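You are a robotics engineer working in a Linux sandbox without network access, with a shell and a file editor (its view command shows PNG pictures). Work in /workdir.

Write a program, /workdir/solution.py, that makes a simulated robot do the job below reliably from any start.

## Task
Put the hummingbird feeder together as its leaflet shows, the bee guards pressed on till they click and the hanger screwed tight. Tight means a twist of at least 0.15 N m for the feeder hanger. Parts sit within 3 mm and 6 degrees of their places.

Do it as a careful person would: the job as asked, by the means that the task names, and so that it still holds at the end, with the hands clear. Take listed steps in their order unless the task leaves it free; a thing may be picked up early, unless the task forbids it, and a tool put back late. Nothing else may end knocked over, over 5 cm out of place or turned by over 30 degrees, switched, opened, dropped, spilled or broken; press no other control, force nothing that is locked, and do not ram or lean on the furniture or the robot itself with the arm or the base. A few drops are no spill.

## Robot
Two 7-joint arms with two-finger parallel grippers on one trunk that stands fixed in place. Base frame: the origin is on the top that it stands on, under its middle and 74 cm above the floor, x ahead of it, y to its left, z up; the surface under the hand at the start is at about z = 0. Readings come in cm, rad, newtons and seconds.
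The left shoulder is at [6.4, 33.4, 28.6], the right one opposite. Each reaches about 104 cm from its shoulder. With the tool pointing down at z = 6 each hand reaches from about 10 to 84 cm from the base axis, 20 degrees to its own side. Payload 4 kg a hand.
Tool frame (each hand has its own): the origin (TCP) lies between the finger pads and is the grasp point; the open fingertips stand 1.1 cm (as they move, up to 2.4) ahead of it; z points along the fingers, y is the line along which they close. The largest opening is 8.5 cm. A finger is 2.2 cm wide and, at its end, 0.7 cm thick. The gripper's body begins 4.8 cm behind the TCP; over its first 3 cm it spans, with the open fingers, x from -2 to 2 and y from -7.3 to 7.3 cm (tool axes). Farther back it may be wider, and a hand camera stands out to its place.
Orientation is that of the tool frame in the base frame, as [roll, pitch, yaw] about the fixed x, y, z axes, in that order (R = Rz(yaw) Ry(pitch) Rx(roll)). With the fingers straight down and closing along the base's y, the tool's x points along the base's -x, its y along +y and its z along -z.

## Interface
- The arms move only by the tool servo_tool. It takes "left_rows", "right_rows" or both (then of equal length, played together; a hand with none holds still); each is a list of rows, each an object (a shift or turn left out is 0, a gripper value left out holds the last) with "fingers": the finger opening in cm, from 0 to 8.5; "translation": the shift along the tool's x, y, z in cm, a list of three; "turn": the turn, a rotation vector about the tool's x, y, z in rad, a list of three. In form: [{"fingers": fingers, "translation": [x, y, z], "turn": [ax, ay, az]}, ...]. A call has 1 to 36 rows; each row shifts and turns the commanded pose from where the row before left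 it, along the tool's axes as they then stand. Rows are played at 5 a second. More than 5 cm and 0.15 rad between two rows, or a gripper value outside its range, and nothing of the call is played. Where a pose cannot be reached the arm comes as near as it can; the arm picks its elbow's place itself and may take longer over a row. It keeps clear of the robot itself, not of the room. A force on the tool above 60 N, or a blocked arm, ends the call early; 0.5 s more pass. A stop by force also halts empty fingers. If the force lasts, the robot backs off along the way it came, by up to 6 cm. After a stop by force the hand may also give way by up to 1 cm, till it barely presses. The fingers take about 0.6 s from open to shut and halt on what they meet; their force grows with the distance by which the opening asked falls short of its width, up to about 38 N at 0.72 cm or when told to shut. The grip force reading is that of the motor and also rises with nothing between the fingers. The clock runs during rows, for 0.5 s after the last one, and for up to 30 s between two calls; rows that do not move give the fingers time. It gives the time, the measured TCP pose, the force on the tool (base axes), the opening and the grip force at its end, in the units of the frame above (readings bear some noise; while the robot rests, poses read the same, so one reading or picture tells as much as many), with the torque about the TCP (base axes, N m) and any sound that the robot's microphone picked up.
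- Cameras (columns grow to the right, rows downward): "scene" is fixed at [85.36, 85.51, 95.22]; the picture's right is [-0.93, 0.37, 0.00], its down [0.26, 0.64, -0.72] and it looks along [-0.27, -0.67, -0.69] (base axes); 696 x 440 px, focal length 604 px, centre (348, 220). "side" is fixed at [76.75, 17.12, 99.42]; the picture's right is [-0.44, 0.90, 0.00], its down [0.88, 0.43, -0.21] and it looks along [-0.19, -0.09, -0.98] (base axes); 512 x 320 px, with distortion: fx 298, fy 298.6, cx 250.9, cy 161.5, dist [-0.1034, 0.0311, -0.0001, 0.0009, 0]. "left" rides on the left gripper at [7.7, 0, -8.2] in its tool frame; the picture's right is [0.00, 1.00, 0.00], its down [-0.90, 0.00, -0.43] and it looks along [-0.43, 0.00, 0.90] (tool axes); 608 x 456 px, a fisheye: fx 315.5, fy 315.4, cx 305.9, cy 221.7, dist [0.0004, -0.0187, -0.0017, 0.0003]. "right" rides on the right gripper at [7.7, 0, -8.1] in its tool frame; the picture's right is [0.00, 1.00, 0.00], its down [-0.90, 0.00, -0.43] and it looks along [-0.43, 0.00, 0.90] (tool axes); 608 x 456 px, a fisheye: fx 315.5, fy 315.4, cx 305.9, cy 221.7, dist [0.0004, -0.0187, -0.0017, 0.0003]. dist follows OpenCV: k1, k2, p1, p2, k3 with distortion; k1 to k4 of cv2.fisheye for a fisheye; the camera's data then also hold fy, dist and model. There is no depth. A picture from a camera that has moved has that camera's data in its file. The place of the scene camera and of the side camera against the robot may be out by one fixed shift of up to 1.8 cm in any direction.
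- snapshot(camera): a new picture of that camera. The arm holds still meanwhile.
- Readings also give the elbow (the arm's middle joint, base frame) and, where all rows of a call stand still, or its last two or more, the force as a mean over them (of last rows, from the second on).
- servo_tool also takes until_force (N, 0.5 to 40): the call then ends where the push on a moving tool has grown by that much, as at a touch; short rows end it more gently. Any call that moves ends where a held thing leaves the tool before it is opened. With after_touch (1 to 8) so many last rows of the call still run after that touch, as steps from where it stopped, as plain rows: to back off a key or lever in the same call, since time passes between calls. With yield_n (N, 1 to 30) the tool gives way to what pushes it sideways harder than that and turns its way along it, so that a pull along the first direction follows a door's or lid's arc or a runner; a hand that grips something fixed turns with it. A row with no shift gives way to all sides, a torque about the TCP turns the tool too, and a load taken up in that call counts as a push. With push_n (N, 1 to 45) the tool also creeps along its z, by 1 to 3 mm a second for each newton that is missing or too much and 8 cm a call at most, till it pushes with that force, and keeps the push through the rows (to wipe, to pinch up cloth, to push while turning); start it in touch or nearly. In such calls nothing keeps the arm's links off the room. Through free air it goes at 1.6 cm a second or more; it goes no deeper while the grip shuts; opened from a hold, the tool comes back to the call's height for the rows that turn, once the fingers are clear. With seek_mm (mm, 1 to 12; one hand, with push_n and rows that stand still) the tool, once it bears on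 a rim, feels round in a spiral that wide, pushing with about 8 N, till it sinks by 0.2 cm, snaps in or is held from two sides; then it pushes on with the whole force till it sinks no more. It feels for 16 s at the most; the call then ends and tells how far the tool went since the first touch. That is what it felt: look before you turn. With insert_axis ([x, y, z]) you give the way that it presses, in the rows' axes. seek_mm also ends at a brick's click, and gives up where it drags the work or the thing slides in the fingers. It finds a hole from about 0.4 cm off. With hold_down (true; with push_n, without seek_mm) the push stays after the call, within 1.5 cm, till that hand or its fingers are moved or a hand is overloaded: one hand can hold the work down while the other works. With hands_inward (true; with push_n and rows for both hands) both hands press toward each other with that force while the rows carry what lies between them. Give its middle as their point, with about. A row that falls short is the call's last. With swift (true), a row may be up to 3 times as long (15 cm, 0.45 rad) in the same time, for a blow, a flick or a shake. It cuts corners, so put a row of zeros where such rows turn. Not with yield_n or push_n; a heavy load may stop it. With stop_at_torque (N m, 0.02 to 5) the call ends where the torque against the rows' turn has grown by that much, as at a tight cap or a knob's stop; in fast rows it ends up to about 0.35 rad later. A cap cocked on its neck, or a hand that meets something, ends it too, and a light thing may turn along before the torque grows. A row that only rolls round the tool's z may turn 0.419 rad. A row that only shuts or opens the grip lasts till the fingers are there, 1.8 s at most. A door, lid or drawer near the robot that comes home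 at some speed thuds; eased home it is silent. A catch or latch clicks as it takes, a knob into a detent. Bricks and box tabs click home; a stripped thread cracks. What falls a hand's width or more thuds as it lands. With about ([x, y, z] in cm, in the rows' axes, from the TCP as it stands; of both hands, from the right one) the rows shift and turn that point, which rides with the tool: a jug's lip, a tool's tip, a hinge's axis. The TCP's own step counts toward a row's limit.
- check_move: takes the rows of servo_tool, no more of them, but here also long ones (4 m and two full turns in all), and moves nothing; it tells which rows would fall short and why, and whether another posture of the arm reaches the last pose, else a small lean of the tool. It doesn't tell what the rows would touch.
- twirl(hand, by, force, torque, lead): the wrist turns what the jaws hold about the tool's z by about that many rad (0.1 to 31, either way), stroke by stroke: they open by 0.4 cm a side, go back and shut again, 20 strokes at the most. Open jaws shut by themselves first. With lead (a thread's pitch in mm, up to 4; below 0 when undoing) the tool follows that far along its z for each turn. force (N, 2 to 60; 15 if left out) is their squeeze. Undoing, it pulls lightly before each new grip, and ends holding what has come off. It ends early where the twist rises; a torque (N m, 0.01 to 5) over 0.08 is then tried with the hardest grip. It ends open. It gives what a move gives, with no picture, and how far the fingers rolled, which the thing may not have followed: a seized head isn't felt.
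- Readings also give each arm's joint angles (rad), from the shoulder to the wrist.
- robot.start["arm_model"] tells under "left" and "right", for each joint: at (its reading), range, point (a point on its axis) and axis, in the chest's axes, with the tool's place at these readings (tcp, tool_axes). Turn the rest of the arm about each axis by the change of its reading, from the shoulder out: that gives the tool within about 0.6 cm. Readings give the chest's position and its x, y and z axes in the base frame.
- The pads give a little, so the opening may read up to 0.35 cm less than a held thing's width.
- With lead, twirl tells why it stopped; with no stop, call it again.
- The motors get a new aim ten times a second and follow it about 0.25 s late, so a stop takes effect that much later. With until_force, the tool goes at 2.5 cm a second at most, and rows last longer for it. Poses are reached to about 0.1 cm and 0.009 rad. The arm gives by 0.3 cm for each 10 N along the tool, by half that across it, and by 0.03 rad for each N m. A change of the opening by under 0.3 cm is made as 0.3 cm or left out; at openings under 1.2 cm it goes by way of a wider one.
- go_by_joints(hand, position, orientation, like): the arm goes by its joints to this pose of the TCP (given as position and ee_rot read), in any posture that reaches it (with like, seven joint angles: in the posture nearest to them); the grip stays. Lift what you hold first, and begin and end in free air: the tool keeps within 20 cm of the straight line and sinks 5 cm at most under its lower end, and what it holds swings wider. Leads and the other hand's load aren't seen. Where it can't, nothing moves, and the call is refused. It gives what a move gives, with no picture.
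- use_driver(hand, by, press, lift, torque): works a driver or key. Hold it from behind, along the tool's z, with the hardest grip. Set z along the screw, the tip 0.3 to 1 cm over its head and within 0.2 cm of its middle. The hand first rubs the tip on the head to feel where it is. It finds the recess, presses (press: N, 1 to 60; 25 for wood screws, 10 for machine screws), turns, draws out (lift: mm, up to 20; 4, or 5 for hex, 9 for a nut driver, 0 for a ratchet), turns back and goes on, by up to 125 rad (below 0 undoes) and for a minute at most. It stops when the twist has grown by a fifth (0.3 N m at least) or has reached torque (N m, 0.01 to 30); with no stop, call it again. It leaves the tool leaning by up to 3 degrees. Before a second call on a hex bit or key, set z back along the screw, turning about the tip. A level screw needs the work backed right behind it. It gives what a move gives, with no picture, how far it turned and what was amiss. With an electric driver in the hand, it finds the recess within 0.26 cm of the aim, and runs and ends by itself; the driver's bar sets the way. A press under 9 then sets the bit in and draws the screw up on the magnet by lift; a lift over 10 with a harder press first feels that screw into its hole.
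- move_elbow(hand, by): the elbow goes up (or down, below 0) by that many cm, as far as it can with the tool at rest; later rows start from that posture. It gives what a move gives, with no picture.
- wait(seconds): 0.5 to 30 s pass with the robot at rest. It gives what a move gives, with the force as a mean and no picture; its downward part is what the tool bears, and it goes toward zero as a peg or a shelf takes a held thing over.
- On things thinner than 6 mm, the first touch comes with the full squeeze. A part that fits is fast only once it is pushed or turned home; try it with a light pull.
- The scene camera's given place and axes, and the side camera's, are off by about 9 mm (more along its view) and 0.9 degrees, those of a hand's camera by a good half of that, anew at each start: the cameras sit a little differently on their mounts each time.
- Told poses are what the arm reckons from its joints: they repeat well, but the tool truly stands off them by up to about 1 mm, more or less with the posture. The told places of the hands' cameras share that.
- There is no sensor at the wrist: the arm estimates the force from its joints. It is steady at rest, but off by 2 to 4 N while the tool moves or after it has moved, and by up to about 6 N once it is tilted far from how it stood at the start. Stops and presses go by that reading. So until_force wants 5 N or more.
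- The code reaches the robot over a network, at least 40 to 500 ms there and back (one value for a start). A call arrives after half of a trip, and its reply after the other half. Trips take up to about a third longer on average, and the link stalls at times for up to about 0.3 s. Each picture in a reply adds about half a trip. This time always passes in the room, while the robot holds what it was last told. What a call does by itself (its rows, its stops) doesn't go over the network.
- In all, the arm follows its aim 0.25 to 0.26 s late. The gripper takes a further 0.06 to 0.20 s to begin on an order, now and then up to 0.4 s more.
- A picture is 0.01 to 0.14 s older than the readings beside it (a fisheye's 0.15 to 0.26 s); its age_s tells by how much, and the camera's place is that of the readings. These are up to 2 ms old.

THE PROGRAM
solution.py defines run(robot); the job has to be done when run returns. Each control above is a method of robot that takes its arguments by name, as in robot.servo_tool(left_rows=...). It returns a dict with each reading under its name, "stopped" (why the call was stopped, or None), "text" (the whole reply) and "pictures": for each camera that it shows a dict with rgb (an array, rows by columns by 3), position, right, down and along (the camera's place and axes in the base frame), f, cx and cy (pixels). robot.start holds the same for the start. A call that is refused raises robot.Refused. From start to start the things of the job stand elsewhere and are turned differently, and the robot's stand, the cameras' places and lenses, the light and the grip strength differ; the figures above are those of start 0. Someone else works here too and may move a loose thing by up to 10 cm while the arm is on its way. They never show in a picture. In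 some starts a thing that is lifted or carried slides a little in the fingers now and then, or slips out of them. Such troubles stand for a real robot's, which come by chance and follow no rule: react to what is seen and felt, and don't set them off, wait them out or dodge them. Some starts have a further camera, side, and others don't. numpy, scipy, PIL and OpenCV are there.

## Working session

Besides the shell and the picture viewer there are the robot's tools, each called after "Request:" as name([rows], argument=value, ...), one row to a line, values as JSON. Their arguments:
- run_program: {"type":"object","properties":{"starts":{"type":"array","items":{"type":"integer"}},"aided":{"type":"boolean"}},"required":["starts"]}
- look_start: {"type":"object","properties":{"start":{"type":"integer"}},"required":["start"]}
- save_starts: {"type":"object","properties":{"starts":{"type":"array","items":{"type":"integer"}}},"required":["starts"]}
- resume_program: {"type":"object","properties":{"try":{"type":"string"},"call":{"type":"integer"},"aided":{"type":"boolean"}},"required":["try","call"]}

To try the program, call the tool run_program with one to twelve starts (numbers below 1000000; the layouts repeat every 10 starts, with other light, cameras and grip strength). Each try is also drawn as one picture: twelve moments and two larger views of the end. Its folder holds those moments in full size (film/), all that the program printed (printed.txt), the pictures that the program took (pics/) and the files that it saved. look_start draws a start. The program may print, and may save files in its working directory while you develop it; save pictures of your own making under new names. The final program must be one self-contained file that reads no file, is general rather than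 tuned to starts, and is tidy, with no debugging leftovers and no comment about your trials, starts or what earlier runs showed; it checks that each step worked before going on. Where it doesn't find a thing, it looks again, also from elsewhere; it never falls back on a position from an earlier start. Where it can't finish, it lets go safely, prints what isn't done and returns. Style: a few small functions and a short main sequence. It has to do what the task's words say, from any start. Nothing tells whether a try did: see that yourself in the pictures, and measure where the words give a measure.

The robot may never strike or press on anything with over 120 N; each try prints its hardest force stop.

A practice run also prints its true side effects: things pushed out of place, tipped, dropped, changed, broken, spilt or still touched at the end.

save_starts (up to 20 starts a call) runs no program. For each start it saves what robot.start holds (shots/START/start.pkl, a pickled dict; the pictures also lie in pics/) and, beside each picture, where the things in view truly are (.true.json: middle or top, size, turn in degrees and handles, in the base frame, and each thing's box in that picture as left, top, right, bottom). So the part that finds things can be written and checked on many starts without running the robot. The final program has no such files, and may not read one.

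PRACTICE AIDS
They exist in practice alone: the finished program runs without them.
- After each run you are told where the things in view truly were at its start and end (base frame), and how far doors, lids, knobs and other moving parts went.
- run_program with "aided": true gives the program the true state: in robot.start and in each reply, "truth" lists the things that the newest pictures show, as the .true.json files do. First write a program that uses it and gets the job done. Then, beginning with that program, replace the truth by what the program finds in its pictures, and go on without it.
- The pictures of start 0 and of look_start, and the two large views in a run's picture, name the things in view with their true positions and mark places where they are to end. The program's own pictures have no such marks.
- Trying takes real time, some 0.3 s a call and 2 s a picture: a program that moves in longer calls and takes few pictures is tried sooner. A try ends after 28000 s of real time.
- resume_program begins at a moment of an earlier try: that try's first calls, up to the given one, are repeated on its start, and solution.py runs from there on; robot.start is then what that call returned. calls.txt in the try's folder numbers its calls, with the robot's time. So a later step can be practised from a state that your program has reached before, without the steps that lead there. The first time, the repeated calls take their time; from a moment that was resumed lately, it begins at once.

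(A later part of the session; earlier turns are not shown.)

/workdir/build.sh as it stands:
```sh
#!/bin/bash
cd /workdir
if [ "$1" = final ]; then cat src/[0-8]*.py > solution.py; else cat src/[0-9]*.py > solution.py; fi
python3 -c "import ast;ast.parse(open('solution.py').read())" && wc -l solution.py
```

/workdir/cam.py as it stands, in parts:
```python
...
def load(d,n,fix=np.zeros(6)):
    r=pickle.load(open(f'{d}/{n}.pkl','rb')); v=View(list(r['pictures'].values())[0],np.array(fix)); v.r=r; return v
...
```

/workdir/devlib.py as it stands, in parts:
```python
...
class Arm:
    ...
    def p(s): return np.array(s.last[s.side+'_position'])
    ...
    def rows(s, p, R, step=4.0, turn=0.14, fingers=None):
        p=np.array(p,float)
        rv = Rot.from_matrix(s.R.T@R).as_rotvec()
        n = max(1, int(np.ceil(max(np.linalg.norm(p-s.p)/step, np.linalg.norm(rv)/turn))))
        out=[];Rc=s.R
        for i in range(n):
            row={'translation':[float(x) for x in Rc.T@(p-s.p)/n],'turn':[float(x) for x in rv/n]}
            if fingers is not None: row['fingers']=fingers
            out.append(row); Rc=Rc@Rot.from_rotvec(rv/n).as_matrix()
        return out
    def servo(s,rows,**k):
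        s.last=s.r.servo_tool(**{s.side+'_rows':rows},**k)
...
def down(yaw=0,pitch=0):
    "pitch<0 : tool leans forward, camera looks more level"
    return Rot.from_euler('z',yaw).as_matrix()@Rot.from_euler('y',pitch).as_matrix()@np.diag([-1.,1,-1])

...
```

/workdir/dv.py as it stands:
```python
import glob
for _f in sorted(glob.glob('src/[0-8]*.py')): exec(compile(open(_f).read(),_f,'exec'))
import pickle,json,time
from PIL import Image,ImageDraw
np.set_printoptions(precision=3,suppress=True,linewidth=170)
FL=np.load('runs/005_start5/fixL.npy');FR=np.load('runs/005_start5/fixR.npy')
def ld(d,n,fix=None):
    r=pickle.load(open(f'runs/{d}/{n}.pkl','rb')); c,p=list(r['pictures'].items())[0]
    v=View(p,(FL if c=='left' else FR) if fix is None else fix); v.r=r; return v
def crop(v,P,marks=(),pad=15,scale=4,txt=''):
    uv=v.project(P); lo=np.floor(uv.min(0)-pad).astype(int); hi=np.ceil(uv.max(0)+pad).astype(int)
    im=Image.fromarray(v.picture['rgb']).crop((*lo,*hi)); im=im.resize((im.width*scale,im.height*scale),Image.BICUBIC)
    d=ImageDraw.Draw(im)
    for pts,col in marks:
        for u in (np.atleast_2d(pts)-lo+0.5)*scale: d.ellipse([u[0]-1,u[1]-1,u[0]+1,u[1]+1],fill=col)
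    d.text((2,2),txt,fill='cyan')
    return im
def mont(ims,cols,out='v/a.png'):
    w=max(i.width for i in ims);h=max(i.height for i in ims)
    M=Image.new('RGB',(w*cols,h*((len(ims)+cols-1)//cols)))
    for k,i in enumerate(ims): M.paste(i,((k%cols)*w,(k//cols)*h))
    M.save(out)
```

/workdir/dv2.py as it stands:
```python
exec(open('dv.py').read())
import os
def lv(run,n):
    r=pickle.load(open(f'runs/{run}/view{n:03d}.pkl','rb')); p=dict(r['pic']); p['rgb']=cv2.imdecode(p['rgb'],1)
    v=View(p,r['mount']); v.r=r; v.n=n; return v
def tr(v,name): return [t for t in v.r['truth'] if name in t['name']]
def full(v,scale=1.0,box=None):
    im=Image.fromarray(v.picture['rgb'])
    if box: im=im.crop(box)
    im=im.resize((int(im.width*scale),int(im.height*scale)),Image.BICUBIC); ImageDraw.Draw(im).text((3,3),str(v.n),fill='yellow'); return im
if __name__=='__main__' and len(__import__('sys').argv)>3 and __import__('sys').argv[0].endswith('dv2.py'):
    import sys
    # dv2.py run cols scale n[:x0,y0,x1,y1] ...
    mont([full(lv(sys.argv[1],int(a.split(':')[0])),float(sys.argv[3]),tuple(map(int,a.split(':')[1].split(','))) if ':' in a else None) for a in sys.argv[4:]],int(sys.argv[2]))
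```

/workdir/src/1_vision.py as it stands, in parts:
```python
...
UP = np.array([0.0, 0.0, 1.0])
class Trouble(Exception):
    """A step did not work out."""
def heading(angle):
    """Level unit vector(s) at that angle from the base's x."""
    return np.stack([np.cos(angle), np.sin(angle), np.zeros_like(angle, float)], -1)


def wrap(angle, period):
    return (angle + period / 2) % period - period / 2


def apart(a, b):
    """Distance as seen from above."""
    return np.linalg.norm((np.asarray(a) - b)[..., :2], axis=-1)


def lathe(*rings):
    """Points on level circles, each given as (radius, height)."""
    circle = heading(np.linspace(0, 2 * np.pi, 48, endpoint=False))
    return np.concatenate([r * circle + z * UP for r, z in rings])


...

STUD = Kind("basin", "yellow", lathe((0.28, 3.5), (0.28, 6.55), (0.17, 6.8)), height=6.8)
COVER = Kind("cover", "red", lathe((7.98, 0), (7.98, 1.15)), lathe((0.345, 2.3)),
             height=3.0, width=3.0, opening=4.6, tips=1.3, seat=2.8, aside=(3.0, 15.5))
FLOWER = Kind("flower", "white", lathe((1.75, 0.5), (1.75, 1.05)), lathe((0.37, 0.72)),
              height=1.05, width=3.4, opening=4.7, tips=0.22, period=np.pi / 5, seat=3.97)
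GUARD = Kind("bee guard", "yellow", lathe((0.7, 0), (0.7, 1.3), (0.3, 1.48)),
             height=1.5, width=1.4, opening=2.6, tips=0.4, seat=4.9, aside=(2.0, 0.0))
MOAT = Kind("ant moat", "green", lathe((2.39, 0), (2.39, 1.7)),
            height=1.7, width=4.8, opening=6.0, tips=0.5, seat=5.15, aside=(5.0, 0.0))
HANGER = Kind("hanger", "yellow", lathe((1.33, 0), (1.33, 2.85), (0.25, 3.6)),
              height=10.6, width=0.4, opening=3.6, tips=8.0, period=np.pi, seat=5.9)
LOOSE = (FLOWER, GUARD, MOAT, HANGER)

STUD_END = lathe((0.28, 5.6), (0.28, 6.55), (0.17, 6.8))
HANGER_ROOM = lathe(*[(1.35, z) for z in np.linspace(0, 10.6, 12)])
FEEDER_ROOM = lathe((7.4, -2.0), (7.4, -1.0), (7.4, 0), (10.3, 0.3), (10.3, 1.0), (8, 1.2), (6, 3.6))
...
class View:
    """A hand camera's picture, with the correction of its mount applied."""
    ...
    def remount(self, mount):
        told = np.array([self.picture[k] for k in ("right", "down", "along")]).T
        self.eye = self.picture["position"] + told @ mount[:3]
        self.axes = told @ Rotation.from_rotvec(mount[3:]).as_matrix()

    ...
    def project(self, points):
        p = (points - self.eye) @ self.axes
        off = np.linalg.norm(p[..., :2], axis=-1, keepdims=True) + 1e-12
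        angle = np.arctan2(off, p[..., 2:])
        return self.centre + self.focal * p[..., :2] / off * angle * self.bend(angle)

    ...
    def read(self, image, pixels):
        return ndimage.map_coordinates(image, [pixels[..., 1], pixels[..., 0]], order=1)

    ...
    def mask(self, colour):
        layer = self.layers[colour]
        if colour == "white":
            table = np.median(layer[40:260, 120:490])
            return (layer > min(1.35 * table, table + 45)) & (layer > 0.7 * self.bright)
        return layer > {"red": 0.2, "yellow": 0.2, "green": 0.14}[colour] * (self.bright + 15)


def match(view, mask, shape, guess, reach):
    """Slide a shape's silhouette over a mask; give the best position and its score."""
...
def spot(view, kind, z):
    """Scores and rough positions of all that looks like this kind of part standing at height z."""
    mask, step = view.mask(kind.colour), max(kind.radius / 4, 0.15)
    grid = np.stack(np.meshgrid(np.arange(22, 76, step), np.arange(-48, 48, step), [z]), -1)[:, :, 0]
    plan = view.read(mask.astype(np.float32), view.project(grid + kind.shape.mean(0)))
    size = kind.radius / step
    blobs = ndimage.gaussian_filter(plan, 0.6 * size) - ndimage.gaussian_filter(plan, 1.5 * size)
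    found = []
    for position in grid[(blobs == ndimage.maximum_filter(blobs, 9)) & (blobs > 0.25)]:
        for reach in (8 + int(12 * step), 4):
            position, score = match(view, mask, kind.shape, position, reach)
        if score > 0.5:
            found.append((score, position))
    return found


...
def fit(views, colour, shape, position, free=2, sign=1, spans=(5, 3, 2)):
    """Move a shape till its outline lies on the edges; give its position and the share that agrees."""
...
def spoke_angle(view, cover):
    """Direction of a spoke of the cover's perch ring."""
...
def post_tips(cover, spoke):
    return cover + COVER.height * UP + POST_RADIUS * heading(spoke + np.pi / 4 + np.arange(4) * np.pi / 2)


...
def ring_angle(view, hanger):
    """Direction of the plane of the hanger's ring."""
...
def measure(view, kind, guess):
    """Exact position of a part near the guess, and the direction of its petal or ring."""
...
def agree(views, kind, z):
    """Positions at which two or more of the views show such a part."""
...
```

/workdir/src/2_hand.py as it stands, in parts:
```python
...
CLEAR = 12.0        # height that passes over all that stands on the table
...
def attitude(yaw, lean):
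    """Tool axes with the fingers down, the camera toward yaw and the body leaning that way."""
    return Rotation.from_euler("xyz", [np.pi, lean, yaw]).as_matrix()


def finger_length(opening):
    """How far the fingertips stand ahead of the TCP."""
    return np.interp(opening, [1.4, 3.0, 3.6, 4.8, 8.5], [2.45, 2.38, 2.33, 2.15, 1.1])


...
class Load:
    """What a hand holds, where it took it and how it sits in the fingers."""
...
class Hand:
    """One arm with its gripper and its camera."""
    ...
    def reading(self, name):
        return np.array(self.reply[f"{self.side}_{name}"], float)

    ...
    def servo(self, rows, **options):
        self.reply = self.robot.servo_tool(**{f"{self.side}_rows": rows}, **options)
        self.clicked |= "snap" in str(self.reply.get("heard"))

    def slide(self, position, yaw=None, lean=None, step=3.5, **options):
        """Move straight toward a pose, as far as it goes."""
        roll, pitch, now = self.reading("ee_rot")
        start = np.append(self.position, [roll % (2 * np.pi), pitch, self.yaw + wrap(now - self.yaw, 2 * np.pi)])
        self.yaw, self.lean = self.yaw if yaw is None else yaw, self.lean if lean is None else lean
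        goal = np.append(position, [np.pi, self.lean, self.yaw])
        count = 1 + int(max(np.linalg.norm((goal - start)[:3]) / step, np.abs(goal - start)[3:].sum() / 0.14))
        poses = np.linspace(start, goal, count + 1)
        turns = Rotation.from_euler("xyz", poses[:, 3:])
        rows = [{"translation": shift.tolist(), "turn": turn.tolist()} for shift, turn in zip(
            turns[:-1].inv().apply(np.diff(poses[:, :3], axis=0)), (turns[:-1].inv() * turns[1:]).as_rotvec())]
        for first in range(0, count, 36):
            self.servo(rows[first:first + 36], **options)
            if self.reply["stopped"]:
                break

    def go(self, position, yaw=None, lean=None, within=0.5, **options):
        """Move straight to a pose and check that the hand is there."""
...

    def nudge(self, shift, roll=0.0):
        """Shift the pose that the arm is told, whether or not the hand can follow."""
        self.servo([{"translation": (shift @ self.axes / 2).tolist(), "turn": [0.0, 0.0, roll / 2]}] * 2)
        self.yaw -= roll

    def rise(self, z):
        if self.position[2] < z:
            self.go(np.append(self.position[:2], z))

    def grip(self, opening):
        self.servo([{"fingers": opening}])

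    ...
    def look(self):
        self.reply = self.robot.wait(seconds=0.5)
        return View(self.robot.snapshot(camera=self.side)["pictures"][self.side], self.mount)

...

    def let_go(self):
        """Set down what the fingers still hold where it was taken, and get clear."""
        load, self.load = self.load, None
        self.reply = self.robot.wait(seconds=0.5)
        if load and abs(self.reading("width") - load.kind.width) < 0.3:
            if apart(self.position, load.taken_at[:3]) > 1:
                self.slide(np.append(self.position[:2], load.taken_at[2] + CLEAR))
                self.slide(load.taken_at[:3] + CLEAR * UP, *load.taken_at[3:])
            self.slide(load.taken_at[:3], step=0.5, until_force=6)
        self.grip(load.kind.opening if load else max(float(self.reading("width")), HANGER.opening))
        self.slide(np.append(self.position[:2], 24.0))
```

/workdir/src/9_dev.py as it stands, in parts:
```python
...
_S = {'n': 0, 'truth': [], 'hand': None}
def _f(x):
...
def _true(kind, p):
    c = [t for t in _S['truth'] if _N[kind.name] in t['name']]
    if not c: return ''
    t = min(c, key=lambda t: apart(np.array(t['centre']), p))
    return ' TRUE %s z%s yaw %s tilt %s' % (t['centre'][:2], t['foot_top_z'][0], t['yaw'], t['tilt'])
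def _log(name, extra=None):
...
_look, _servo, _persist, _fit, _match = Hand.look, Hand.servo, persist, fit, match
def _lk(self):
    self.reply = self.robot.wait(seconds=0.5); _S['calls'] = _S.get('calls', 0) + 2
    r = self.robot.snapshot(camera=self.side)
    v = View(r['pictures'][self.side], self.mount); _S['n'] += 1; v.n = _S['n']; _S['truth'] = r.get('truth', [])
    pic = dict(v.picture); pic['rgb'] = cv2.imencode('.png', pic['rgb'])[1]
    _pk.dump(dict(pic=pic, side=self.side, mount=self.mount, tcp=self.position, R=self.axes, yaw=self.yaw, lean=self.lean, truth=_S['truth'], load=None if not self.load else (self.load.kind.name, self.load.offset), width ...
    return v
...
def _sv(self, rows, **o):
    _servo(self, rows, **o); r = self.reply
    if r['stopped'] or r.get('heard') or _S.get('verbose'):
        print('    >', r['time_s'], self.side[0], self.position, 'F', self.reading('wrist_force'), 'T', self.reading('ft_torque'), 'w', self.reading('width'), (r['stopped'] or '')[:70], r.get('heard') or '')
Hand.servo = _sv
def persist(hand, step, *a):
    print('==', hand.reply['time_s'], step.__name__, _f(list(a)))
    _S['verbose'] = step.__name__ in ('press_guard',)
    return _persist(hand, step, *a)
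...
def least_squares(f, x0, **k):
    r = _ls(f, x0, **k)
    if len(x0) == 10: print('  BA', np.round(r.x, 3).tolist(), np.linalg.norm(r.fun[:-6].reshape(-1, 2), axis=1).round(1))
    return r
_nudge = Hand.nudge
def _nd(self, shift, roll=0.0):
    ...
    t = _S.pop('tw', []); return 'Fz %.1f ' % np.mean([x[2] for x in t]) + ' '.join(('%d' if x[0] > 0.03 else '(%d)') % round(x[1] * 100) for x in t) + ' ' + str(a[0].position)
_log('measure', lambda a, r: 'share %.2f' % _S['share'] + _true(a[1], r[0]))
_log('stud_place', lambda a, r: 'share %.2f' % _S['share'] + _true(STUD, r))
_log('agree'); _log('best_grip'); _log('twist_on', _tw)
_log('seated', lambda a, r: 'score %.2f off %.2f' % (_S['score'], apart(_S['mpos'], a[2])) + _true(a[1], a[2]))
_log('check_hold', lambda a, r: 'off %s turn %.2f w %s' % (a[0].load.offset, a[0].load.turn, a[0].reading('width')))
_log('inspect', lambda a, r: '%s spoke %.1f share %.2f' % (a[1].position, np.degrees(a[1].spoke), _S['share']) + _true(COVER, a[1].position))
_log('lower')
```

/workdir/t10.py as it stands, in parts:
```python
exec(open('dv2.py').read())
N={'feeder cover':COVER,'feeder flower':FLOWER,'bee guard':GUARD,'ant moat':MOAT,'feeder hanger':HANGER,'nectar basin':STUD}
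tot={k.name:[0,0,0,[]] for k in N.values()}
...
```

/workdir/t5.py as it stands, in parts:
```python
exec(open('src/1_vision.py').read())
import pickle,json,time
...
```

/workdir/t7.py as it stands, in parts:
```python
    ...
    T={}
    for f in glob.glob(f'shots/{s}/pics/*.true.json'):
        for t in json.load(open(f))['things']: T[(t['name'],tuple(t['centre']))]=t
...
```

View /workdir/v/a.png

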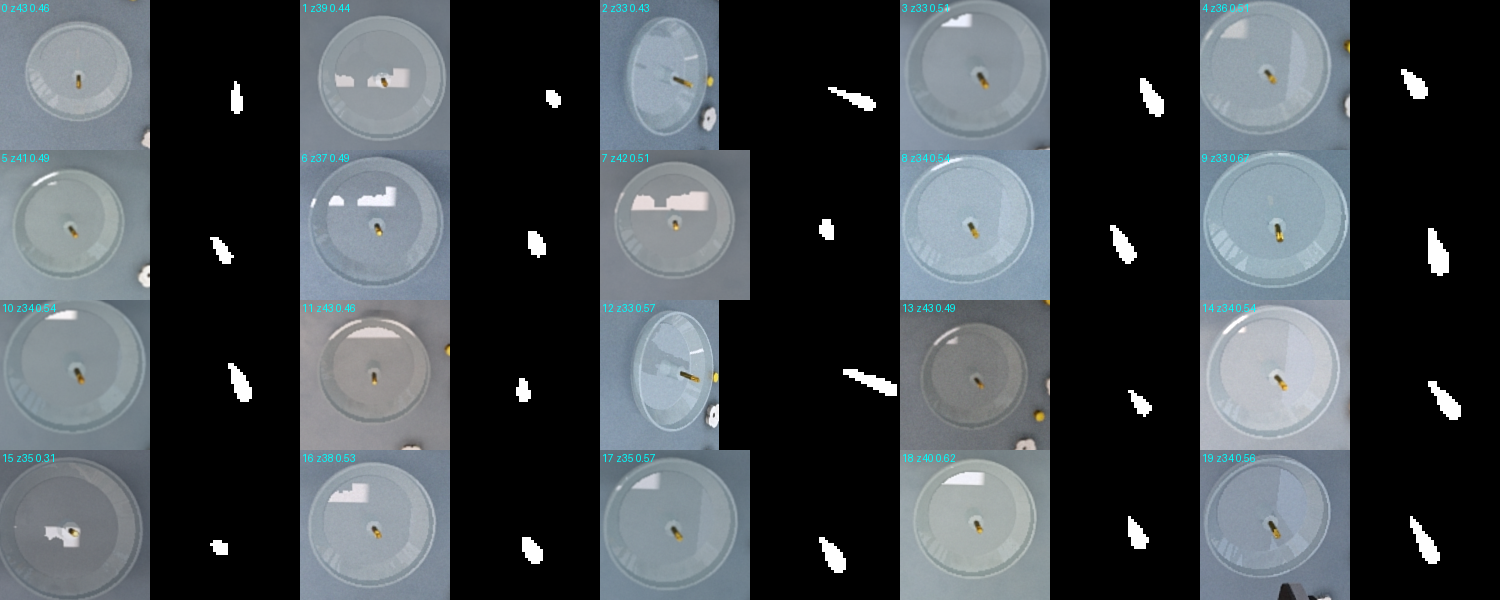

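```bash
cd /workdir && python3 - <<'EOF'
s=open('src/1_vision.py').read()
s=s.replace('''lathe((0.28, 3.5), (0.28, 6.55), (0.17, 6.8)), height=6.8)''','''lathe((0.25, 4.8), (0.25, 6.7)), height=6.8)''')
s=s.replace('''STUD_END = lathe(''','''BASIN_RIM = lathe((7.4, 3.2))
STUD_END = lathe(''')
s=s.replace('''        if score > 0.5:
            found.append((score, position))''','''        if score > (0.64 if kind in LOOSE else 0.45):
            found.append((score, position))''')
s=s.replace('''(blobs > 0.25)]''','''(blobs > 0.2)]''')
open('src/1_vision.py','w').write(s)
EOF
cat >> t10.py <<'EOF'
V=[lv('013_start5',n) for n in (9,10,11)]
print([(p.round(1),round(fit(V,'white',BASIN_RIM,p)[1],2)) for p in agree(V,STUD,0)])
out=[]
for s in range(20):
    d=pickle.load(open(f'shots/{s}/start.pkl','rb'))
    T=[t for t in json.load(open(f'shots/{s}/pics/000_right.true.json'))['things'] if 'basin' in t['name']]
    v=View(d['pictures']['right'],np.zeros(6)); p=np.array([*T[0]['centre'][:2],0])
    r=[(fit([v],'white',BASIN_RIM,q,free=3)[1],apart(q,p)<2.2) for sc,q in spot(v,STUD,0)]
    out.append((round(max([a for a,b in r if b],default=-1),2),round(max([a for a,b in r if not b],default=-1),2)))
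print(np.array(out).T)
EOF
python3 t10.py | cut -c1-420
```

```text
miss 3 left ant moat [48.7 25.1  0. ] [281. 161.]
miss 6 left ant moat [47.9 28.4  0. ] [287. 171.]
miss 15 left ant moat [48.5 26.   0. ] [168.  89.]
miss 15 right basin [47.9 -4.2  0. ] [354. 102.]
miss 19 left basin [49.8 -5.3  0. ] [ 79. 180.]
0.2606236934661865
cover 14 / 14 false 12 scores [0.712 0.726 0.801]
flower 113 / 113 false 17 scores [0.736 0.793 0.853]
bee guard 147 / 147 false 73 scores [0.779 0.841 0.919]
ant moat 16 / 19 false 16 scores [0.835 0.854 0.894]
hanger 26 / 26 false 8 scores [0.731 0.756 0.827]
basin 30 / 32 false 2740 scores [0.473 0.595 0.74 ]
(9, 10, 11) {'cover': [[45.3, -31.1, 0.0]], 'flower': [[56.6, 10.1, -0.0], [46.5, 10.9, -0.0], [46.4, 18.2, -0.0], [59.0, 21.6, -0.0]], 'bee guard': [[33.8, 5.8, 0.0], [38.4, 21.7, 0.0], [40.4, 9.9, 0.0], [32.9, 11.8, 0.0]], 'ant moat': [[49.0, 26.1, 0.0]], 'hanger': [[41.4, 31.0, -0.0]], 'basin': [[48.1, -4.2, 0.0], [27.4, -10.1, 0.0], [23.0, 15.4, 0.0], [24.2, -4.6, -0.0]]}
(26, 27, 28) {'cover': [[48.0, -4.6, 2.8]], 'flower': [[56.2, 9.6, -0.0], [46.1, 10.5, -0.0], [58.7, 21.2, -0.0], [46.0, 17.6, -0.0]], 'bee guard': [[37.8, 21.4, 0.0], [33.3, 5.4, 0.0], [32.3, 11.4, 0.0], [39.9, 9.5, 0.0]], 'ant moat': [[48.6, 25.8, 0.0]], 'hanger': [[40.9, 30.5, -0.0]], 'basin': [[48.0, -4.7, 0.0], [21.6, 4.7, 0.0], [22.1, 14.9, -0.0], [40.5, 31.4, 0.0], [28.8, -16.9, 0.0], [24.6, 5.5, 0.0], [39.5, 
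(73, 74, 75) {'cover': [[48.2, -4.6, 2.8]], 'flower': [], 'bee guard': [[39.9, 9.5, 0.0], [32.2, 11.3, 0.0], [37.8, 21.3, 0.0], [33.3, 5.4, 0.0]], 'ant moat': [[48.6, 25.7, -0.0]], 'hanger': [[40.9, 30.5, -0.0]], 'basin': [[48.1, -4.7, 0.0], [69.0, -13.6, 0.0], [22.2, 15.1, -0.0], [40.5, 31.2, 0.0], [39.5, 31.6, 0.0], [28.9, -16.7, 0.0], [23.9, -5.6, -0.0], [22.8, 7.1, -0.0]]}
(126, 127, 128) {'cover': [[48.2, -4.4, 2.8]], 'flower': [], 'bee guard': [], 'ant moat': [], 'hanger': [[41.5, 30.8, -0.0]], 'basin': [[46.9, -9.6, 0.0], [48.1, -4.6, 0.0], [43.3, -2.7, -0.0], [53.0, -5.6, 0.0], [49.8, 0.4, -0.0], [40.7, 32.1, 0.0], [69.6, 21.0, -0.0], [69.5, -1.6, -0.0], [69.5, -0.2, 0.0], [69.7, 17.6, 0.0], [43.8, 27.3, 0.0]]}
[(array([48.1, -4.2,  0. ]), np.float64(0.39)), (array([ 27.4, -10.1,   0. ]), np.float64(0.06)), (array([23. , 15.4,  0. ]), np.float64(0.05)), (array([24.2, -4.6, -0. ]), np.float64(0.12))]
[[ 0.79  1.    1.    0.78  0.97  0.85  0.86  1.    0.94  0.85  0.97  0.74  1.    0.93  0.94 -1.    1.    0.9   1.    0.96]
 [ 0.29  0.26  0.24  0.17  0.18  0.21  0.1   0.18  0.28  0.29  0.22  0.28  0.25  0.19  0.21  0.36  0.19  0.21  0.19  0.32]]
```

```bash
cd /workdir && cat > t11.py <<'EOF'
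exec(open('dv2.py').read())
ims=[]
for s in range(20):
    d=pickle.load(open(f'shots/{s}/start.pkl','rb'))
    for c in ['left']:
        T=[t for t in json.load(open(f'shots/{s}/pics/000_{c}.true.json'))['things'] if 'moat' in t['name']]
        if not T: continue
        v=View(d['pictures'][c],np.zeros(6)); p=np.array([*T[0]['centre'][:2],0])
        cc=v.project(p+1*UP).astype(int); box=(cc[0]-37,cc[1]-37,cc[0]+38,cc[1]+38)
        a=Image.fromarray(v.picture['rgb']).crop(box).resize((150,150)); m=Image.fromarray((v.mask('green')*255).astype(np.uint8)).convert('RGB').crop(box).resize((150,150),0)
        im=Image.new('RGB',(300,150)); im.paste(a,(0,0)); im.paste(m,(150,0))
        q,sc=match(v,v.mask('green'),MOAT.shape,p,20)
        ImageDraw.Draw(im).text((2,2),'%d z%.0f %.2f'%(s,v.eye[2],sc),fill='cyan'); ims.append(im)
        u=v.project(q+[0.9,0,1]).astype(int); w=v.project(q+[0,4,0]).astype(int)
        print(s,v.rgb[u[1]-2:u[1]+3,u[0]-2:u[0]+3].mean((0,1)).round(),v.rgb[w[1]-2:w[1]+3,w[0]-2:w[0]+3].mean((0,1)).round(),end=' | ')
mont(ims,5)
EOF
python3 t11.py
```

```text
0 [29. 65. 38.] [118. 134. 152.] | 1 [59. 92. 65.] [109. 123. 135.] | 2 [23. 58. 34.] [ 95. 114. 132.] | 3 [ 83. 100.  74.] [113. 113. 119.] | 4 [39. 75. 48.] [121. 138. 157.] | 5 [41. 69. 40.] [ 97. 101. 103.] | 6 [ 77. 110.  87.] [105. 118. 135.] | 7 [45. 69. 48.] [ 96. 109. 122.] | 8 [43. 95. 56.] [133. 149. 163.] | 9 [29. 57. 42.] [ 84. 103. 119.] | 10 [30. 60. 35.] [ 86. 102. 111.] | 11 [ 83. 117.  85.] [110. 119. 130.] | 12 [29. 60. 34.] [ 98. 109. 119.] | 13 [56. 78. 55.] [ 95. 101. 106.] | 14 [47. 88. 53.] [122. 138. 155.] | 15 [ 93. 109.  92.] [ 93. 102. 114.] | 16 [45. 80. 58.] [103. 121. 136.] | 17 [44. 82. 54.] [111. 130. 144.] | 18 [47. 86. 50.] [137. 148. 150.] | 19 [39. 65. 48.]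 [ 85. 101. 120.] | 
```

View /workdir/v/a.png

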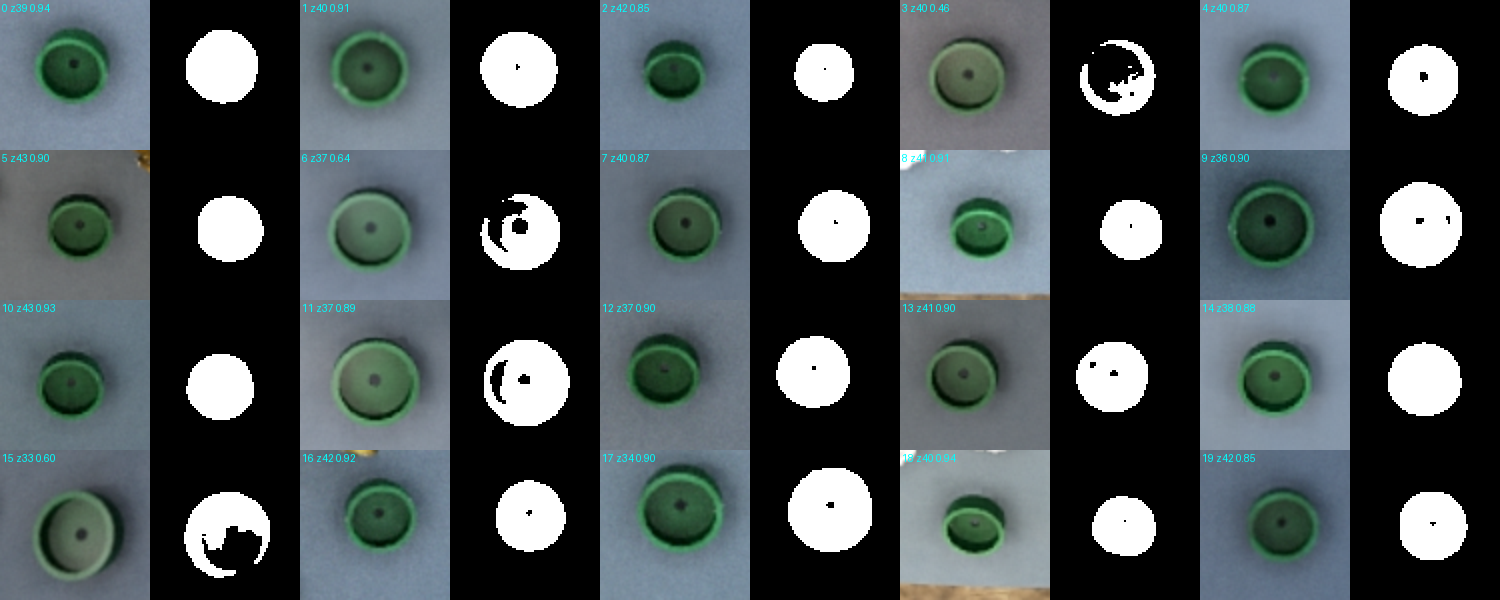

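```bash
cd /workdir && python3 - <<'EOF'
s=open('src/1_vision.py').read()
s=s.replace('''{"red": 0.2, "yellow": 0.2, "green": 0.14}''','''{"red": 0.14, "yellow": 0.2, "green": 0.075}''')
open('src/1_vision.py','w').write(s)

s=open('src/2_hand.py').read()
s=s.replace('''    def slide(self, position, yaw=None, lean=None, step=3.5, **options):''','''    def slide(self, position, yaw=None, lean=None, step=4.0, fingers=None, **options):''')
s=s.replace('''        for first in range(0, count, 36):
''','''        if fingers is not None:
            rows[0]["fingers"] = fingers
        for first in range(0, count, 36):
''')
a=s.index('    def nudge(');b=s.index('    def rise(')
s=s[:a]+'''    def nudge(self, shift):
        """Shift the pose that the arm is told, whether or not the hand can follow."""
        self.servo([{"translation": (shift @ self.axes / 2).tolist()}] * 2)

    def roll(self, angle, step, **options):
        """Turn about the fingers, clockwise as seen from above."""
        count = 1 + int(abs(angle) / step)
        self.servo([{"turn": [0.0, 0.0, angle / count]}] * count, **options)
        self.yaw += wrap(self.reading("ee_rot")[2] - self.yaw + angle / 2, 2 * np.pi) - angle / 2

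'''+s[b:]
s=s.replace('''    def let_go(self):''','''    def park(self):
        self.rise(20.0)
        self.go([42.0, 36.0 * self.outward, 30.0], 0.0, 0.0)

    def let_go(self):''')
open('src/2_hand.py','w').write(s)
EOF
cat > src/3_steps.py <<'EOF'


# ------------------------------------------------------------- finding things

class Feeder:
    """Where the feeder stands, as last seen."""

    def __init__(self):
        self.position = None    # of the cover's underside, once it is on
        self.spoke = 0.0

    def update(self, view):
        position, share = fit([view], "red", COVER.shape, self.position, spans=(12, 5, 3))
        if share < 0.4:
            raise Trouble("the feeder is not where it was")
        self.position = position
        self.spoke += wrap(spoke_angle(view, position) - self.spoke, np.pi / 2)

    def places(self, kind):
        points = post_tips(self.position, self.spoke) if kind in (FLOWER, GUARD) else [self.position]
        return [np.append(point[:2], kind.seat) for point in points]


def survey(hand):
    """Pictures of this hand's side of the table, from other places after each failure."""
    x = (40.0, 46.0, 37.0)[hand.failures % 3]
    sides = np.array([2.0, 14.0, 26.0]) - (0.0, 5.0)[hand.failures % 2]
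    hand.rise(20.0)
    views = []
    for y in sides if abs(hand.position[1]) < 15 else sides[::-1]:
        hand.go([x, y * hand.outward, 28.0], 0.0, -0.3, fingers=8.5)
        views.append(hand.look())
    return views


def choose(hand, found, kind):
    if not found:
        raise Trouble(f"no {kind.name} is in sight")
    return found[hand.failures % len(found)]


def calibrate(hand, height):
    """Find how the camera really sits on the hand, from the dots on the posts of the cover."""
    cover = choose(hand, agree(survey(hand), COVER, height), COVER)
    views, marks, spoke = [], [], None
    for shift, yaw, lean in (((0, 0, 16), 0, 0), ((0, -2, 10), 1.5, 0), ((-2, 8, 10), 0, -0.4),
                             ((0, 2, 10), -1.5, 0), ((-3, -8, 10), 0, 0)):
        hand.go(cover + shift, yaw, lean)
        view = hand.look()
        rough, _ = match(view, view.mask("red"), COVER.shape, cover, 30)
        seen, share = fit([view], "red", COVER.shape, rough, free=3, spans=(12, 8, 4, 2))
        if share < 0.4:
            raise Trouble("the cover is not where it was")
        angle = spoke_angle(view, seen)
        spoke = angle if spoke is None else spoke + wrap(angle - spoke, np.pi / 2)
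        dots = [post_dot(view, tip, 0.4) for tip in post_tips(seen, spoke)]
        marks += [(view, post, view.project(dot)) for post, dot in enumerate(dots) if dot is not None]
        views.append(view)

    def misses(unknown):
        for view in views:
            view.remount(unknown[:6])
        tips = post_tips(unknown[6:9], unknown[9])
        return np.concatenate([view.project(tips[post]) - pixel for view, post, pixel in marks]
                              + [unknown[:3] / 3, unknown[3:6] / 0.03])

    best = least_squares(misses, [*np.zeros(6), *cover, spoke], loss="cauchy", f_scale=0.5, x_scale="jac")
    errors = np.linalg.norm(best.fun[:-6].reshape(-1, 2), axis=1)
    if np.sum(errors < 1.2) < 13 or abs(best.x[8] - height) > 0.35:
        raise Trouble("the cover's posts are not seen clearly")
    hand.mount = best.x[:6]


def find_basin(views):
    """The stud that has the basin's rim round it."""
    rims = [(sum(fit([view], "white", BASIN_RIM, stud)[1] for view in views), *stud) for stud in agree(views, STUD, 0.0)]
    if not rims or max(rims)[0] < 1.0:
        raise Trouble("no basin is in sight")
    return np.array(max(rims)[1:])


def stud_top(view, guess):
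    rough, _ = match(view, view.mask("yellow"), STUD.shape, guess * [1, 1, 0], 10)
    position, share = fit([view], "yellow", STUD_END, rough, spans=(3, 2, 2))
    if share < 0.5:
        raise Trouble("the basin's stud is not where it was")
    return position + STUD.height * UP


def inspect(hand, feeder):
    """Look down on the feeder; search for it if it is not there."""
    for search in (False, True):
        if search:
            feeder.position = choose(hand, agree(survey(hand), COVER, COVER.seat), COVER)
        hand.rise(CLEAR + 2.0)
        hand.go(np.append(feeder.position[:2], 21.0), 0.0, 0.0)
        view = hand.look()
        try:
            feeder.update(view)
            return view
        except Trouble:
            if search:
                raise


def empty_places(hand, feeder, kind):
    view = inspect(hand, feeder)
    mask = ~view.mask("red") if kind is FLOWER else view.mask(kind.colour)
    return [index for index, place in enumerate(feeder.places(kind)) if not seated(view, mask, kind, place)]


def seated(view, mask, kind, place):
    position, score = match(view, mask, kind.shape, place, 8)
    return score > 0.5 and apart(position, place) < 0.45


# --------------------------------------------------------- taking and placing

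def grip_pose(kind, position, yaw, lean):
    tips = position + (kind.tips + 1.1 * abs(np.sin(lean))) * UP
    return tips - finger_length(kind.width) * attitude(yaw, lean)[:, 2]


def best_grip(kind, position, turn, obstacles):
    """The yaw and lean that keep the gripper clear of the obstacles and of the leaflet behind them."""
    points = np.concatenate([np.empty((0, 3)), *obstacles])
    foot = min([*points[:, 0], position[0] - kind.radius]) - 2.8
    points = np.vstack([points, [(foot - z / 2, position[1] + y, z) for z in range(27) for y in range(-15, 16)]])
    half = kind.opening / 2
    # boxes from the fingers to the camera: middle and half depth in x, half width in y, end in z
    boxes = np.array([(0, 1.1, half + 1.1, 2.5), (0, 2, half + 4, -1.3), (0, 2, 7, -4),
                      (0, 4.2, 4.5, -6.5), (7, 3.5, 3, -5.5)]).T[..., None]

    def clearance(yaw, lean):
        x, y, z = ((points - grip_pose(kind, position, yaw, lean)) @ attitude(yaw, lean)).T
        return np.max([abs(x - boxes[0]) - boxes[1], abs(y) - boxes[2], z - boxes[3]], axis=0).min()

    first = wrap(turn + (np.pi / 2 if kind is FLOWER else 0), kind.period)
    grips = [(yaw, lean) for yaw in first + kind.period * np.arange(-8, 9) if abs(yaw) < 1.65
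             for lean in ((0.0,) if kind in (COVER, HANGER) else (0.0, -0.25, 0.25, -0.4, 0.4))]
    yaw, lean = max(grips, key=lambda grip: min(clearance(*grip), 0.8) - abs(grip[1]) - 0.1 * abs(grip[0]))
    if clearance(yaw, lean) < 0:
        raise Trouble(f"there is no room to take the {kind.name}")
    return yaw, lean


def take(hand, kind, guess, obstacles):
    """Pick a part up from the table, looking at it again as the hand comes nearer."""
    hand.go(guess + ([1.0, 0.0, 16.0] if kind is HANGER else [-2.0, 0.0, 15.0]), 0.0, 0.0, fingers=kind.opening)
    view = hand.look()
    rough, _ = match(view, view.mask(kind.colour), kind.shape, guess, 12)
    position, turn = measure(view, kind, rough)
    yaw, lean = best_grip(kind, position, turn, obstacles)
    back = -attitude(yaw, lean)[:, 2]
    goal = grip_pose(kind, position, yaw, lean)
    hand.go(goal + (CLEAR - kind.tips) / back[2] * back, yaw, lean)
    hand.go(goal + 3.5 * back, until_force=15)
    position, turn = measure(hand.look(), kind, position)
    goal = grip_pose(kind, position, yaw, lean)
    if apart(hand.position, goal + 3.5 * back) > 0.3:
        hand.go(goal + 3.5 * back)
    hand.go(goal, within=0.15, step=0.5, until_force=10)
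    hand.grip(0.0)
    hand.load = Load(kind, np.append(goal, [yaw, lean]), (position - hand.position) @ hand.axes, turn - yaw)
    check_hold(hand, hand.look(), 0.35)
    hand.go(goal + CLEAR / back[2] * back, step=2.0)


def check_hold(hand, view, allowed):
    """See that the part is still in the fingers as it was, and note just how it sits."""
    load = hand.load
    if abs(hand.reading("width") - load.kind.width) > 0.25:
        raise Trouble(f"the {load.kind.name} is not in the fingers")
    expected = hand.position + hand.axes @ load.offset
    position, turn = measure(view, load.kind, expected)
    if apart(position, expected) > allowed:
        raise Trouble(f"the {load.kind.name} has shifted in the fingers")
    load.offset, load.turn = (position - hand.position) @ hand.axes, turn - hand.yaw


def bring(hand, place, z, yaw=None, **options):
    """Move so that the held part comes over a place, its underside at that height."""
    yaw = hand.yaw if yaw is None else yaw
    hand.go(np.append(place[:2], z) - attitude(yaw, hand.lean) @ hand.load.offset, yaw, step=3.0, **options)


def lower(hand, tip):
    """Feel the held part down over the post or stud with that tip; tell whether it went down."""
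    bring(hand, tip, STUD.height + 1.0)
    bring(hand, tip, tip[2] + 0.5, within=0.06)
    goal = hand.position - (tip[2] + 0.5 - hand.load.kind.seat) * UP
    for _ in range(2):
        hand.slide(goal - 0.2 * UP, step=0.25, until_force=6)
        if hand.position[2] < goal[2] + 0.25:
            break
    return hand.position[2] < goal[2] + 0.4


def put_on(hand, place, yaw, find_tip):
    """Carry the held part to its place and set it on; where it is blocked, look again and try close by."""
    kind = hand.load.kind
    beside = place - kind.aside[0] * heading(yaw) - kind.aside[1] * heading(yaw + np.pi / 2)
    bring(hand, beside, CLEAR, yaw)
    for offset in [np.zeros(3), np.zeros(3), *0.13 * heading(yaw + np.arange(4) * np.pi / 2)]:
        bring(hand, beside, STUD.height + 1.2)
        view = hand.look()
        check_hold(hand, view, 0.2)
        tip = find_tip(view) + offset
        if lower(hand, tip):
            if kind is COVER:
                stud_top(hand.look(), tip)
            hand.load = None
            hand.grip(kind.opening)
            return tip
        bring(hand, tip, STUD.height + 1.2)
    raise Trouble(f"the {kind.name} does not go down")


# ------------------------------------------------------------------ the steps

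def put_cover(hand, feeder):
    if feeder.position is None:
        views = survey(hand)
        basin = find_basin(views)
        take(hand, COVER, choose(hand, agree(views, COVER, 0.0), COVER), [])
        tip = put_on(hand, basin, 0.0, lambda view: stud_top(view, basin))
        feeder.position = np.append(tip[:2], COVER.seat)
    if apart(stud_top(inspect(hand, feeder), feeder.position), feeder.position) > 0.4:
        raise Trouble("the cover is not on the stud")


def put_all(hand, feeder, kind):
    """Fill the places for one kind of part, looking after each whether it sits."""

    def find_tip(view):
        feeder.update(view)
        if kind not in (FLOWER, GUARD):
            return stud_top(view, feeder.position)
        tip = post_dot(view, post_tips(feeder.position, feeder.spoke)[empty[0]], 0.35)
        if tip is None:
            raise Trouble("the post's tip is not seen")
        return tip

    empty, loose = empty_places(hand, feeder, kind), {kind: []}
    while empty:
        if not loose[kind]:
            views = survey(hand)
            loose = {other: [p for p in agree(views, other, 0.0) if apart(p, feeder.position) > 8] for other in LOOSE}
        guess = choose(hand, loose[kind], kind)
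        loose[kind] = [p for p in loose[kind] if p is not guess]
        obstacles = [p + (HANGER_ROOM if other is HANGER else other.shape) for other in LOOSE for p in loose[other]]
        take(hand, kind, guess, obstacles + [feeder.position + FEEDER_ROOM])
        swing = wrap(feeder.spoke - hand.load.turn - hand.yaw, 2 * np.pi / 5) if kind is FLOWER else 0.0
        put_on(hand, feeder.places(kind)[empty[0]], hand.yaw + swing, find_tip)
        hand.rise(hand.position[2] + 5.0)
        before, empty = empty, empty_places(hand, feeder, kind)
        if len(empty) >= len(before):
            raise Trouble(f"the {kind.name} does not sit in its place")


def level_toward(start, end):
    return (end - start) * [1, 1, 0] / apart(start, end)


def bear_down(hand, depth):
    """The shift of the told pose that presses straight down, as the arm gives away from its shoulder."""
    return depth * (0.3 * level_toward(hand.position, hand.shoulder) - UP)


def press_guard(hand, feeder, index):
    """Press a guard home with the shut fingertips, a little toward the feeder's middle."""
    view = inspect(hand, feeder)
    guard, _ = measure(view, GUARD, feeder.places(GUARD)[index])
    touch = guard + (GUARD.height + finger_length(0.0)) * UP
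    inward = level_toward(guard, feeder.position)
    hand.go(touch + 2.5 * UP, fingers=0.0)
    free, told, hand.clicked = hand.reading("wrist_force"), np.zeros(3), False
    hand.slide(touch - 0.5 * UP, step=0.3, until_force=5)
    force = hand.reading("wrist_force") - free
    while not hand.clicked and force[2] < 46 and told[2] > -4 and abs(hand.position[2] - touch[2]) < 0.7:
        sideways = (force + 0.1 * force[2] * inward) * [1, 1, 0]
        shift = bear_down(hand, 0.4) + 0.02 * inward + 0.015 * sideways
        hand.nudge(shift)
        told += shift
        force = hand.reading("wrist_force") - free
    hand.nudge(-told)
    if not hand.clicked:
        raise Trouble("a bee guard did not click")


def twist(hand, angle, step, depth):
    """Bear down on the held hanger and turn it on; tell whether the twist rose to tight."""
    push = bear_down(hand, depth)
    hand.nudge(push)
    hand.roll(angle, step, stop_at_torque=0.19)
    if hand.reply["stopped"]:
        return "torque" in hand.reply["stopped"]
    hand.nudge(-push)
    return False


def tighten(hand, feeder):
    """Screw the hanger down by half turns, pressing the feeder on the table so that it stays."""
    view = inspect(hand, feeder)
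    hanger = feeder.places(HANGER)[0]
    yaw = wrap(ring_angle(view, measure(view, HANGER, hanger)[0]) - 0.4, np.pi) + 0.4
    goal = grip_pose(HANGER, hanger, yaw, 0.0)
    hand.go(goal + 4.0 * UP, yaw, fingers=HANGER.opening)
    hand.go(goal, within=0.15, until_force=10)
    for stroke in range(12):
        hand.grip(0.0)
        if abs(hand.reading("width") - HANGER.width) > 0.25:
            raise Trouble("the hanger's ring is not in the fingers")
        depth = 1.05 if stroke < 8 else 1.5
        tight = twist(hand, hand.yaw + 1.6, 0.3, depth) and twist(hand, 0.35, 0.05, depth)
        if tight or hand.yaw < -0.5:
            hand.grip(HANGER.opening)
            if tight:
                hand.rise(goal[2] + 5.0)
                return
            hand.roll(-np.pi, 0.4)
            hand.go(goal, within=0.15)
    raise Trouble("the hanger does not come tight")


def check_all(hand, feeder):
    for kind in (GUARD, HANGER):
        if empty_places(hand, feeder, kind):
            raise Trouble(f"a {kind.name} is not in its place")


def persist(hand, step, *arguments):
    """Do a step, letting go and beginning anew whenever it fails."""
    for hand.failures in range(8):
        try:
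            step(hand, *arguments)
            return True
        except (Trouble, hand.robot.Refused) as trouble:
            print(f"{step.__name__}: {trouble}")
            hand.let_go()
    return False


def run(robot):
    left, right, feeder = Hand(robot, "left"), Hand(robot, "right"), Feeder()
    steps = [
        ("right arm ready", right, Hand.ready),
        ("left arm ready", left, Hand.ready),
        ("right camera calibrated", right, calibrate, 0.0),
        ("cover on the basin", right, put_cover, feeder),
        ("right arm out of the way", right, Hand.park),
        ("left camera calibrated", left, calibrate, COVER.seat),
        ("flowers on the posts", left, put_all, feeder, FLOWER),
        ("bee guards on the posts", left, put_all, feeder, GUARD),
        *[(f"bee guard {index + 1} pressed home", left, press_guard, feeder, index) for index in range(4)],
        ("ant moat on the stud", left, put_all, feeder, MOAT),
        ("hanger on the stud", left, put_all, feeder, HANGER),
        ("hanger screwed tight", left, tighten, feeder),
        ("last check", left, check_all, feeder),
    ]
    for number, (_, *step) in enumerate(steps):
        if not persist(*step):
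            print("Not done:", "; ".join(name for name, *_ in steps[number:]))
            return
    print("The feeder is put together.")
EOF
python3 - <<'EOF'
s=open('/workdir/src/9_dev.py').read()
a=s.index('_nudge = Hand.nudge')
s=s[:a]+'''_log('measure', lambda a, r: 'share %.2f' % _S['share'] + _true(a[1], r[0]))
_log('stud_top', lambda a, r: 'share %.2f' % _S['share'] + _true(STUD, r))
_log('agree'); _log('best_grip'); _log('find_basin', lambda a, r: _true(STUD, r))
_log('twist', lambda a, r: 'yaw %.2f %s' % (a[0].yaw, a[0].position))
_seated = seated
def seated(view, mask, kind, place):
    r = _seated(view, mask, kind, place)
    print('  . seated', _f(view), kind.name, r, 'score %.2f off %.2f' % (_S['score'], apart(_S['mpos'], place)), _true(kind, place) if _S['score'] > 0.1 else ''); return r
_log('check_hold', lambda a, r: 'off %s turn %.2f w %s' % (a[0].load.offset, a[0].load.turn, a[0].reading('width')))
_log('inspect', lambda a, r: '%s spoke %.1f share %.2f' % (a[1].position, np.degrees(a[1].spoke), _S['share']) + _true(COVER, a[1].position))
_log('lower', lambda a, r: str(a[0].position + a[0].axes @ a[0].load.offset))
_pd = post_dot
def post_dot(view, tip, reach):
    r = _pd(view, tip, reach)
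    if reach < 0.39: print('  . post_dot', _f(view), tip, None if r is None else (r - tip)[:2])
    return r
_lg = Hand.let_go
def _letgo(self):
    _lg(self); _lk(self)
    print('  . after let_go v%d' % _S['n'], [(t['name'].split()[-1], t['centre'], t['tilt']) for t in _S['truth'] if t['tilt'] > 2 and 'leaf' not in t['name']])
Hand.let_go = _letgo
'''
s=s.replace("step.__name__ in ('press_guard',)","step.__name__ in ('press_guard', 'tighten')")
s=s.replace("(r['stopped'] or '')[:70]","(r['stopped'] or '').replace('the force on the tool changed by as much as asked', 'TOUCH')[:110]")
s=s.replace("print('==', hand.reply['time_s'],","print('==', max(hand.reply['time_s'], _S.get('t', 0)),")
s=s.replace("_servo(self, rows, **o); r = self.reply","_servo(self, rows, **o); r = self.reply; _S['t'] = r['time_s']")
open('/workdir/src/9_dev.py','w').write(s)
EOF
./build.sh
cat > t12.py <<'EOF'
exec(open('dv.py').read())
N={'feeder flower':FLOWER,'bee guard':GUARD,'ant moat':MOAT,'feeder hanger':HANGER}
sh=np.array([6.4,33.4,28.6])
for s in range(10):
    T={}
    for f in glob.glob(f'shots/{s}/pics/*.true.json'):
        for t in json.load(open(f))['things']: T[(t['name'],tuple(t['centre']))]=t
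    b=[np.array([*t['centre'][:2],2.8]) for t in T.values() if 'basin' in t['name']][0]
    P=[(N[t['name']],np.array([*t['centre'][:2],0]),np.radians(t['yaw'])) for t in T.values() if t['name'] in N]
    out=[];t0=time.time()
    for k,p,a in P:
        ob=[q+(HANGER_ROOM if j is HANGER else j.shape) for j,q,_ in P if q is not p and LOOSE.index(j)>=LOOSE.index(k)]+[b+FEEDER_ROOM]
        try:
            y,l=best_grip(k,p,a-np.pi/2 if k is FLOWER else a if k is HANGER else 0,ob)
            w=np.linalg.norm(grip_pose(k,p,y,l)-43*attitude(y,l)[:,2]-sh)
            if l or abs(y)>0.65 or w>69: out.append(f'{k.name}{p[:2].round()} yaw {y:.1f} lean {l} reach {w:.0f}')
        except Trouble as e: out.append(f'{e} {p}')
    print(s,out,'%.1f'%(time.time()-t0))
EOF
python3 t12.py; python3 t10.py | head -n 9
```

```text
847 solution.py
0 ['flower[55. 10.] yaw 1.0 lean 0.0 reach 56', 'flower[47.  9.] yaw -1.3 lean 0.0 reach 50', 'bee guard[40. 22.] yaw -1.6 lean 0.0 reach 39', 'hanger[40. 28.] yaw 1.5 lean 0.0 reach 42'] 0.1
1 ['flower[45.  6.] yaw 1.1 lean 0.0 reach 50', 'bee guard[39.  4.] yaw -1.4 lean -0.4 reach 35', 'bee guard[36. 16.] yaw -1.6 lean 0.0 reach 39', 'hanger[37. 22.] yaw -1.0 lean 0.0 reach 41'] 0.1
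2 ['flower[51. 11.] yaw 1.3 lean 0.0 reach 53', 'bee guard[45.  8.] yaw 1.6 lean 0.4 reach 41', 'hanger[43. 30.] yaw -1.2 lean 0.0 reach 44'] 0.1
3 ['flower[48. 10.] yaw -1.4 lean 0.0 reach 51', 'bee guard[53.  7.] yaw 1.0 lean 0.0 reach 56', 'hanger[35. 28.] yaw -1.6 lean 0.0 reach 38'] 0.1
4 ['flower[50.  9.] yaw 1.0 lean 0.0 reach 53', 'bee guard[43.  6.] yaw -1.4 lean -0.4 reach 37', 'hanger[33. 21.] yaw -1.6 lean 0.0 reach 38'] 0.1
5 ['flower[56. 10.] yaw 0.8 lean 0.0 reach 58', 'flower[46. 11.] yaw -1.5 lean 0.0 reach 49', 'hanger[41. 31.] yaw 1.3 lean 0.0 reach 43'] 0.1
6 ['bee guard[43. 19.] yaw -0.8 lean 0.0 reach 43', 'bee guard[47. 11.] yaw 1.0 lean 0.0 reach 49', 'hanger[41. 26.] yaw 1.3 lean 0.0 reach 43'] 0.1
7 ['bee guard[48.  7.] yaw 1.0 lean 0.25 reach 53', 'bee guard[41. 17.] yaw -0.8 lean 0.25 reach 51', 'hanger[40. 22.] yaw 1.4 lean 0.0 reach 43'] 0.1
8 ['flower[48. 11.] yaw 0.9 lean 0.0 reach 50', 'hanger[41. 27.] yaw -1.0 lean 0.0 reach 43'] 0.1
9 ['flower[49. 10.] yaw -1.5 lean 0.0 reach 52', 'bee guard[43.  7.] yaw -0.8 lean 0.0 reach 48', 'hanger[29. 24.] yaw 1.3 lean 0.0 reach 35'] 0.1
miss 15 right basin [47.9 -4.2  0. ] [354. 102.]
miss 19 left basin [49.8 -5.3  0. ] [ 79. 180.]
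0.28801798820495605
cover 14 / 14 false 15 scores [0.647 0.653 0.77 ]
flower 113 / 113 false 17 scores [0.736 0.793 0.853]
bee guard 147 / 147 false 73 scores [0.779 0.841 0.919]
ant moat 19 / 19 false 10 scores [0.874 0.917 0.944]
hanger 26 / 26 false 8 scores [0.731 0.756 0.827]
basin 30 / 32 false 2740 scores [0.473 0.595 0.74 ]
```

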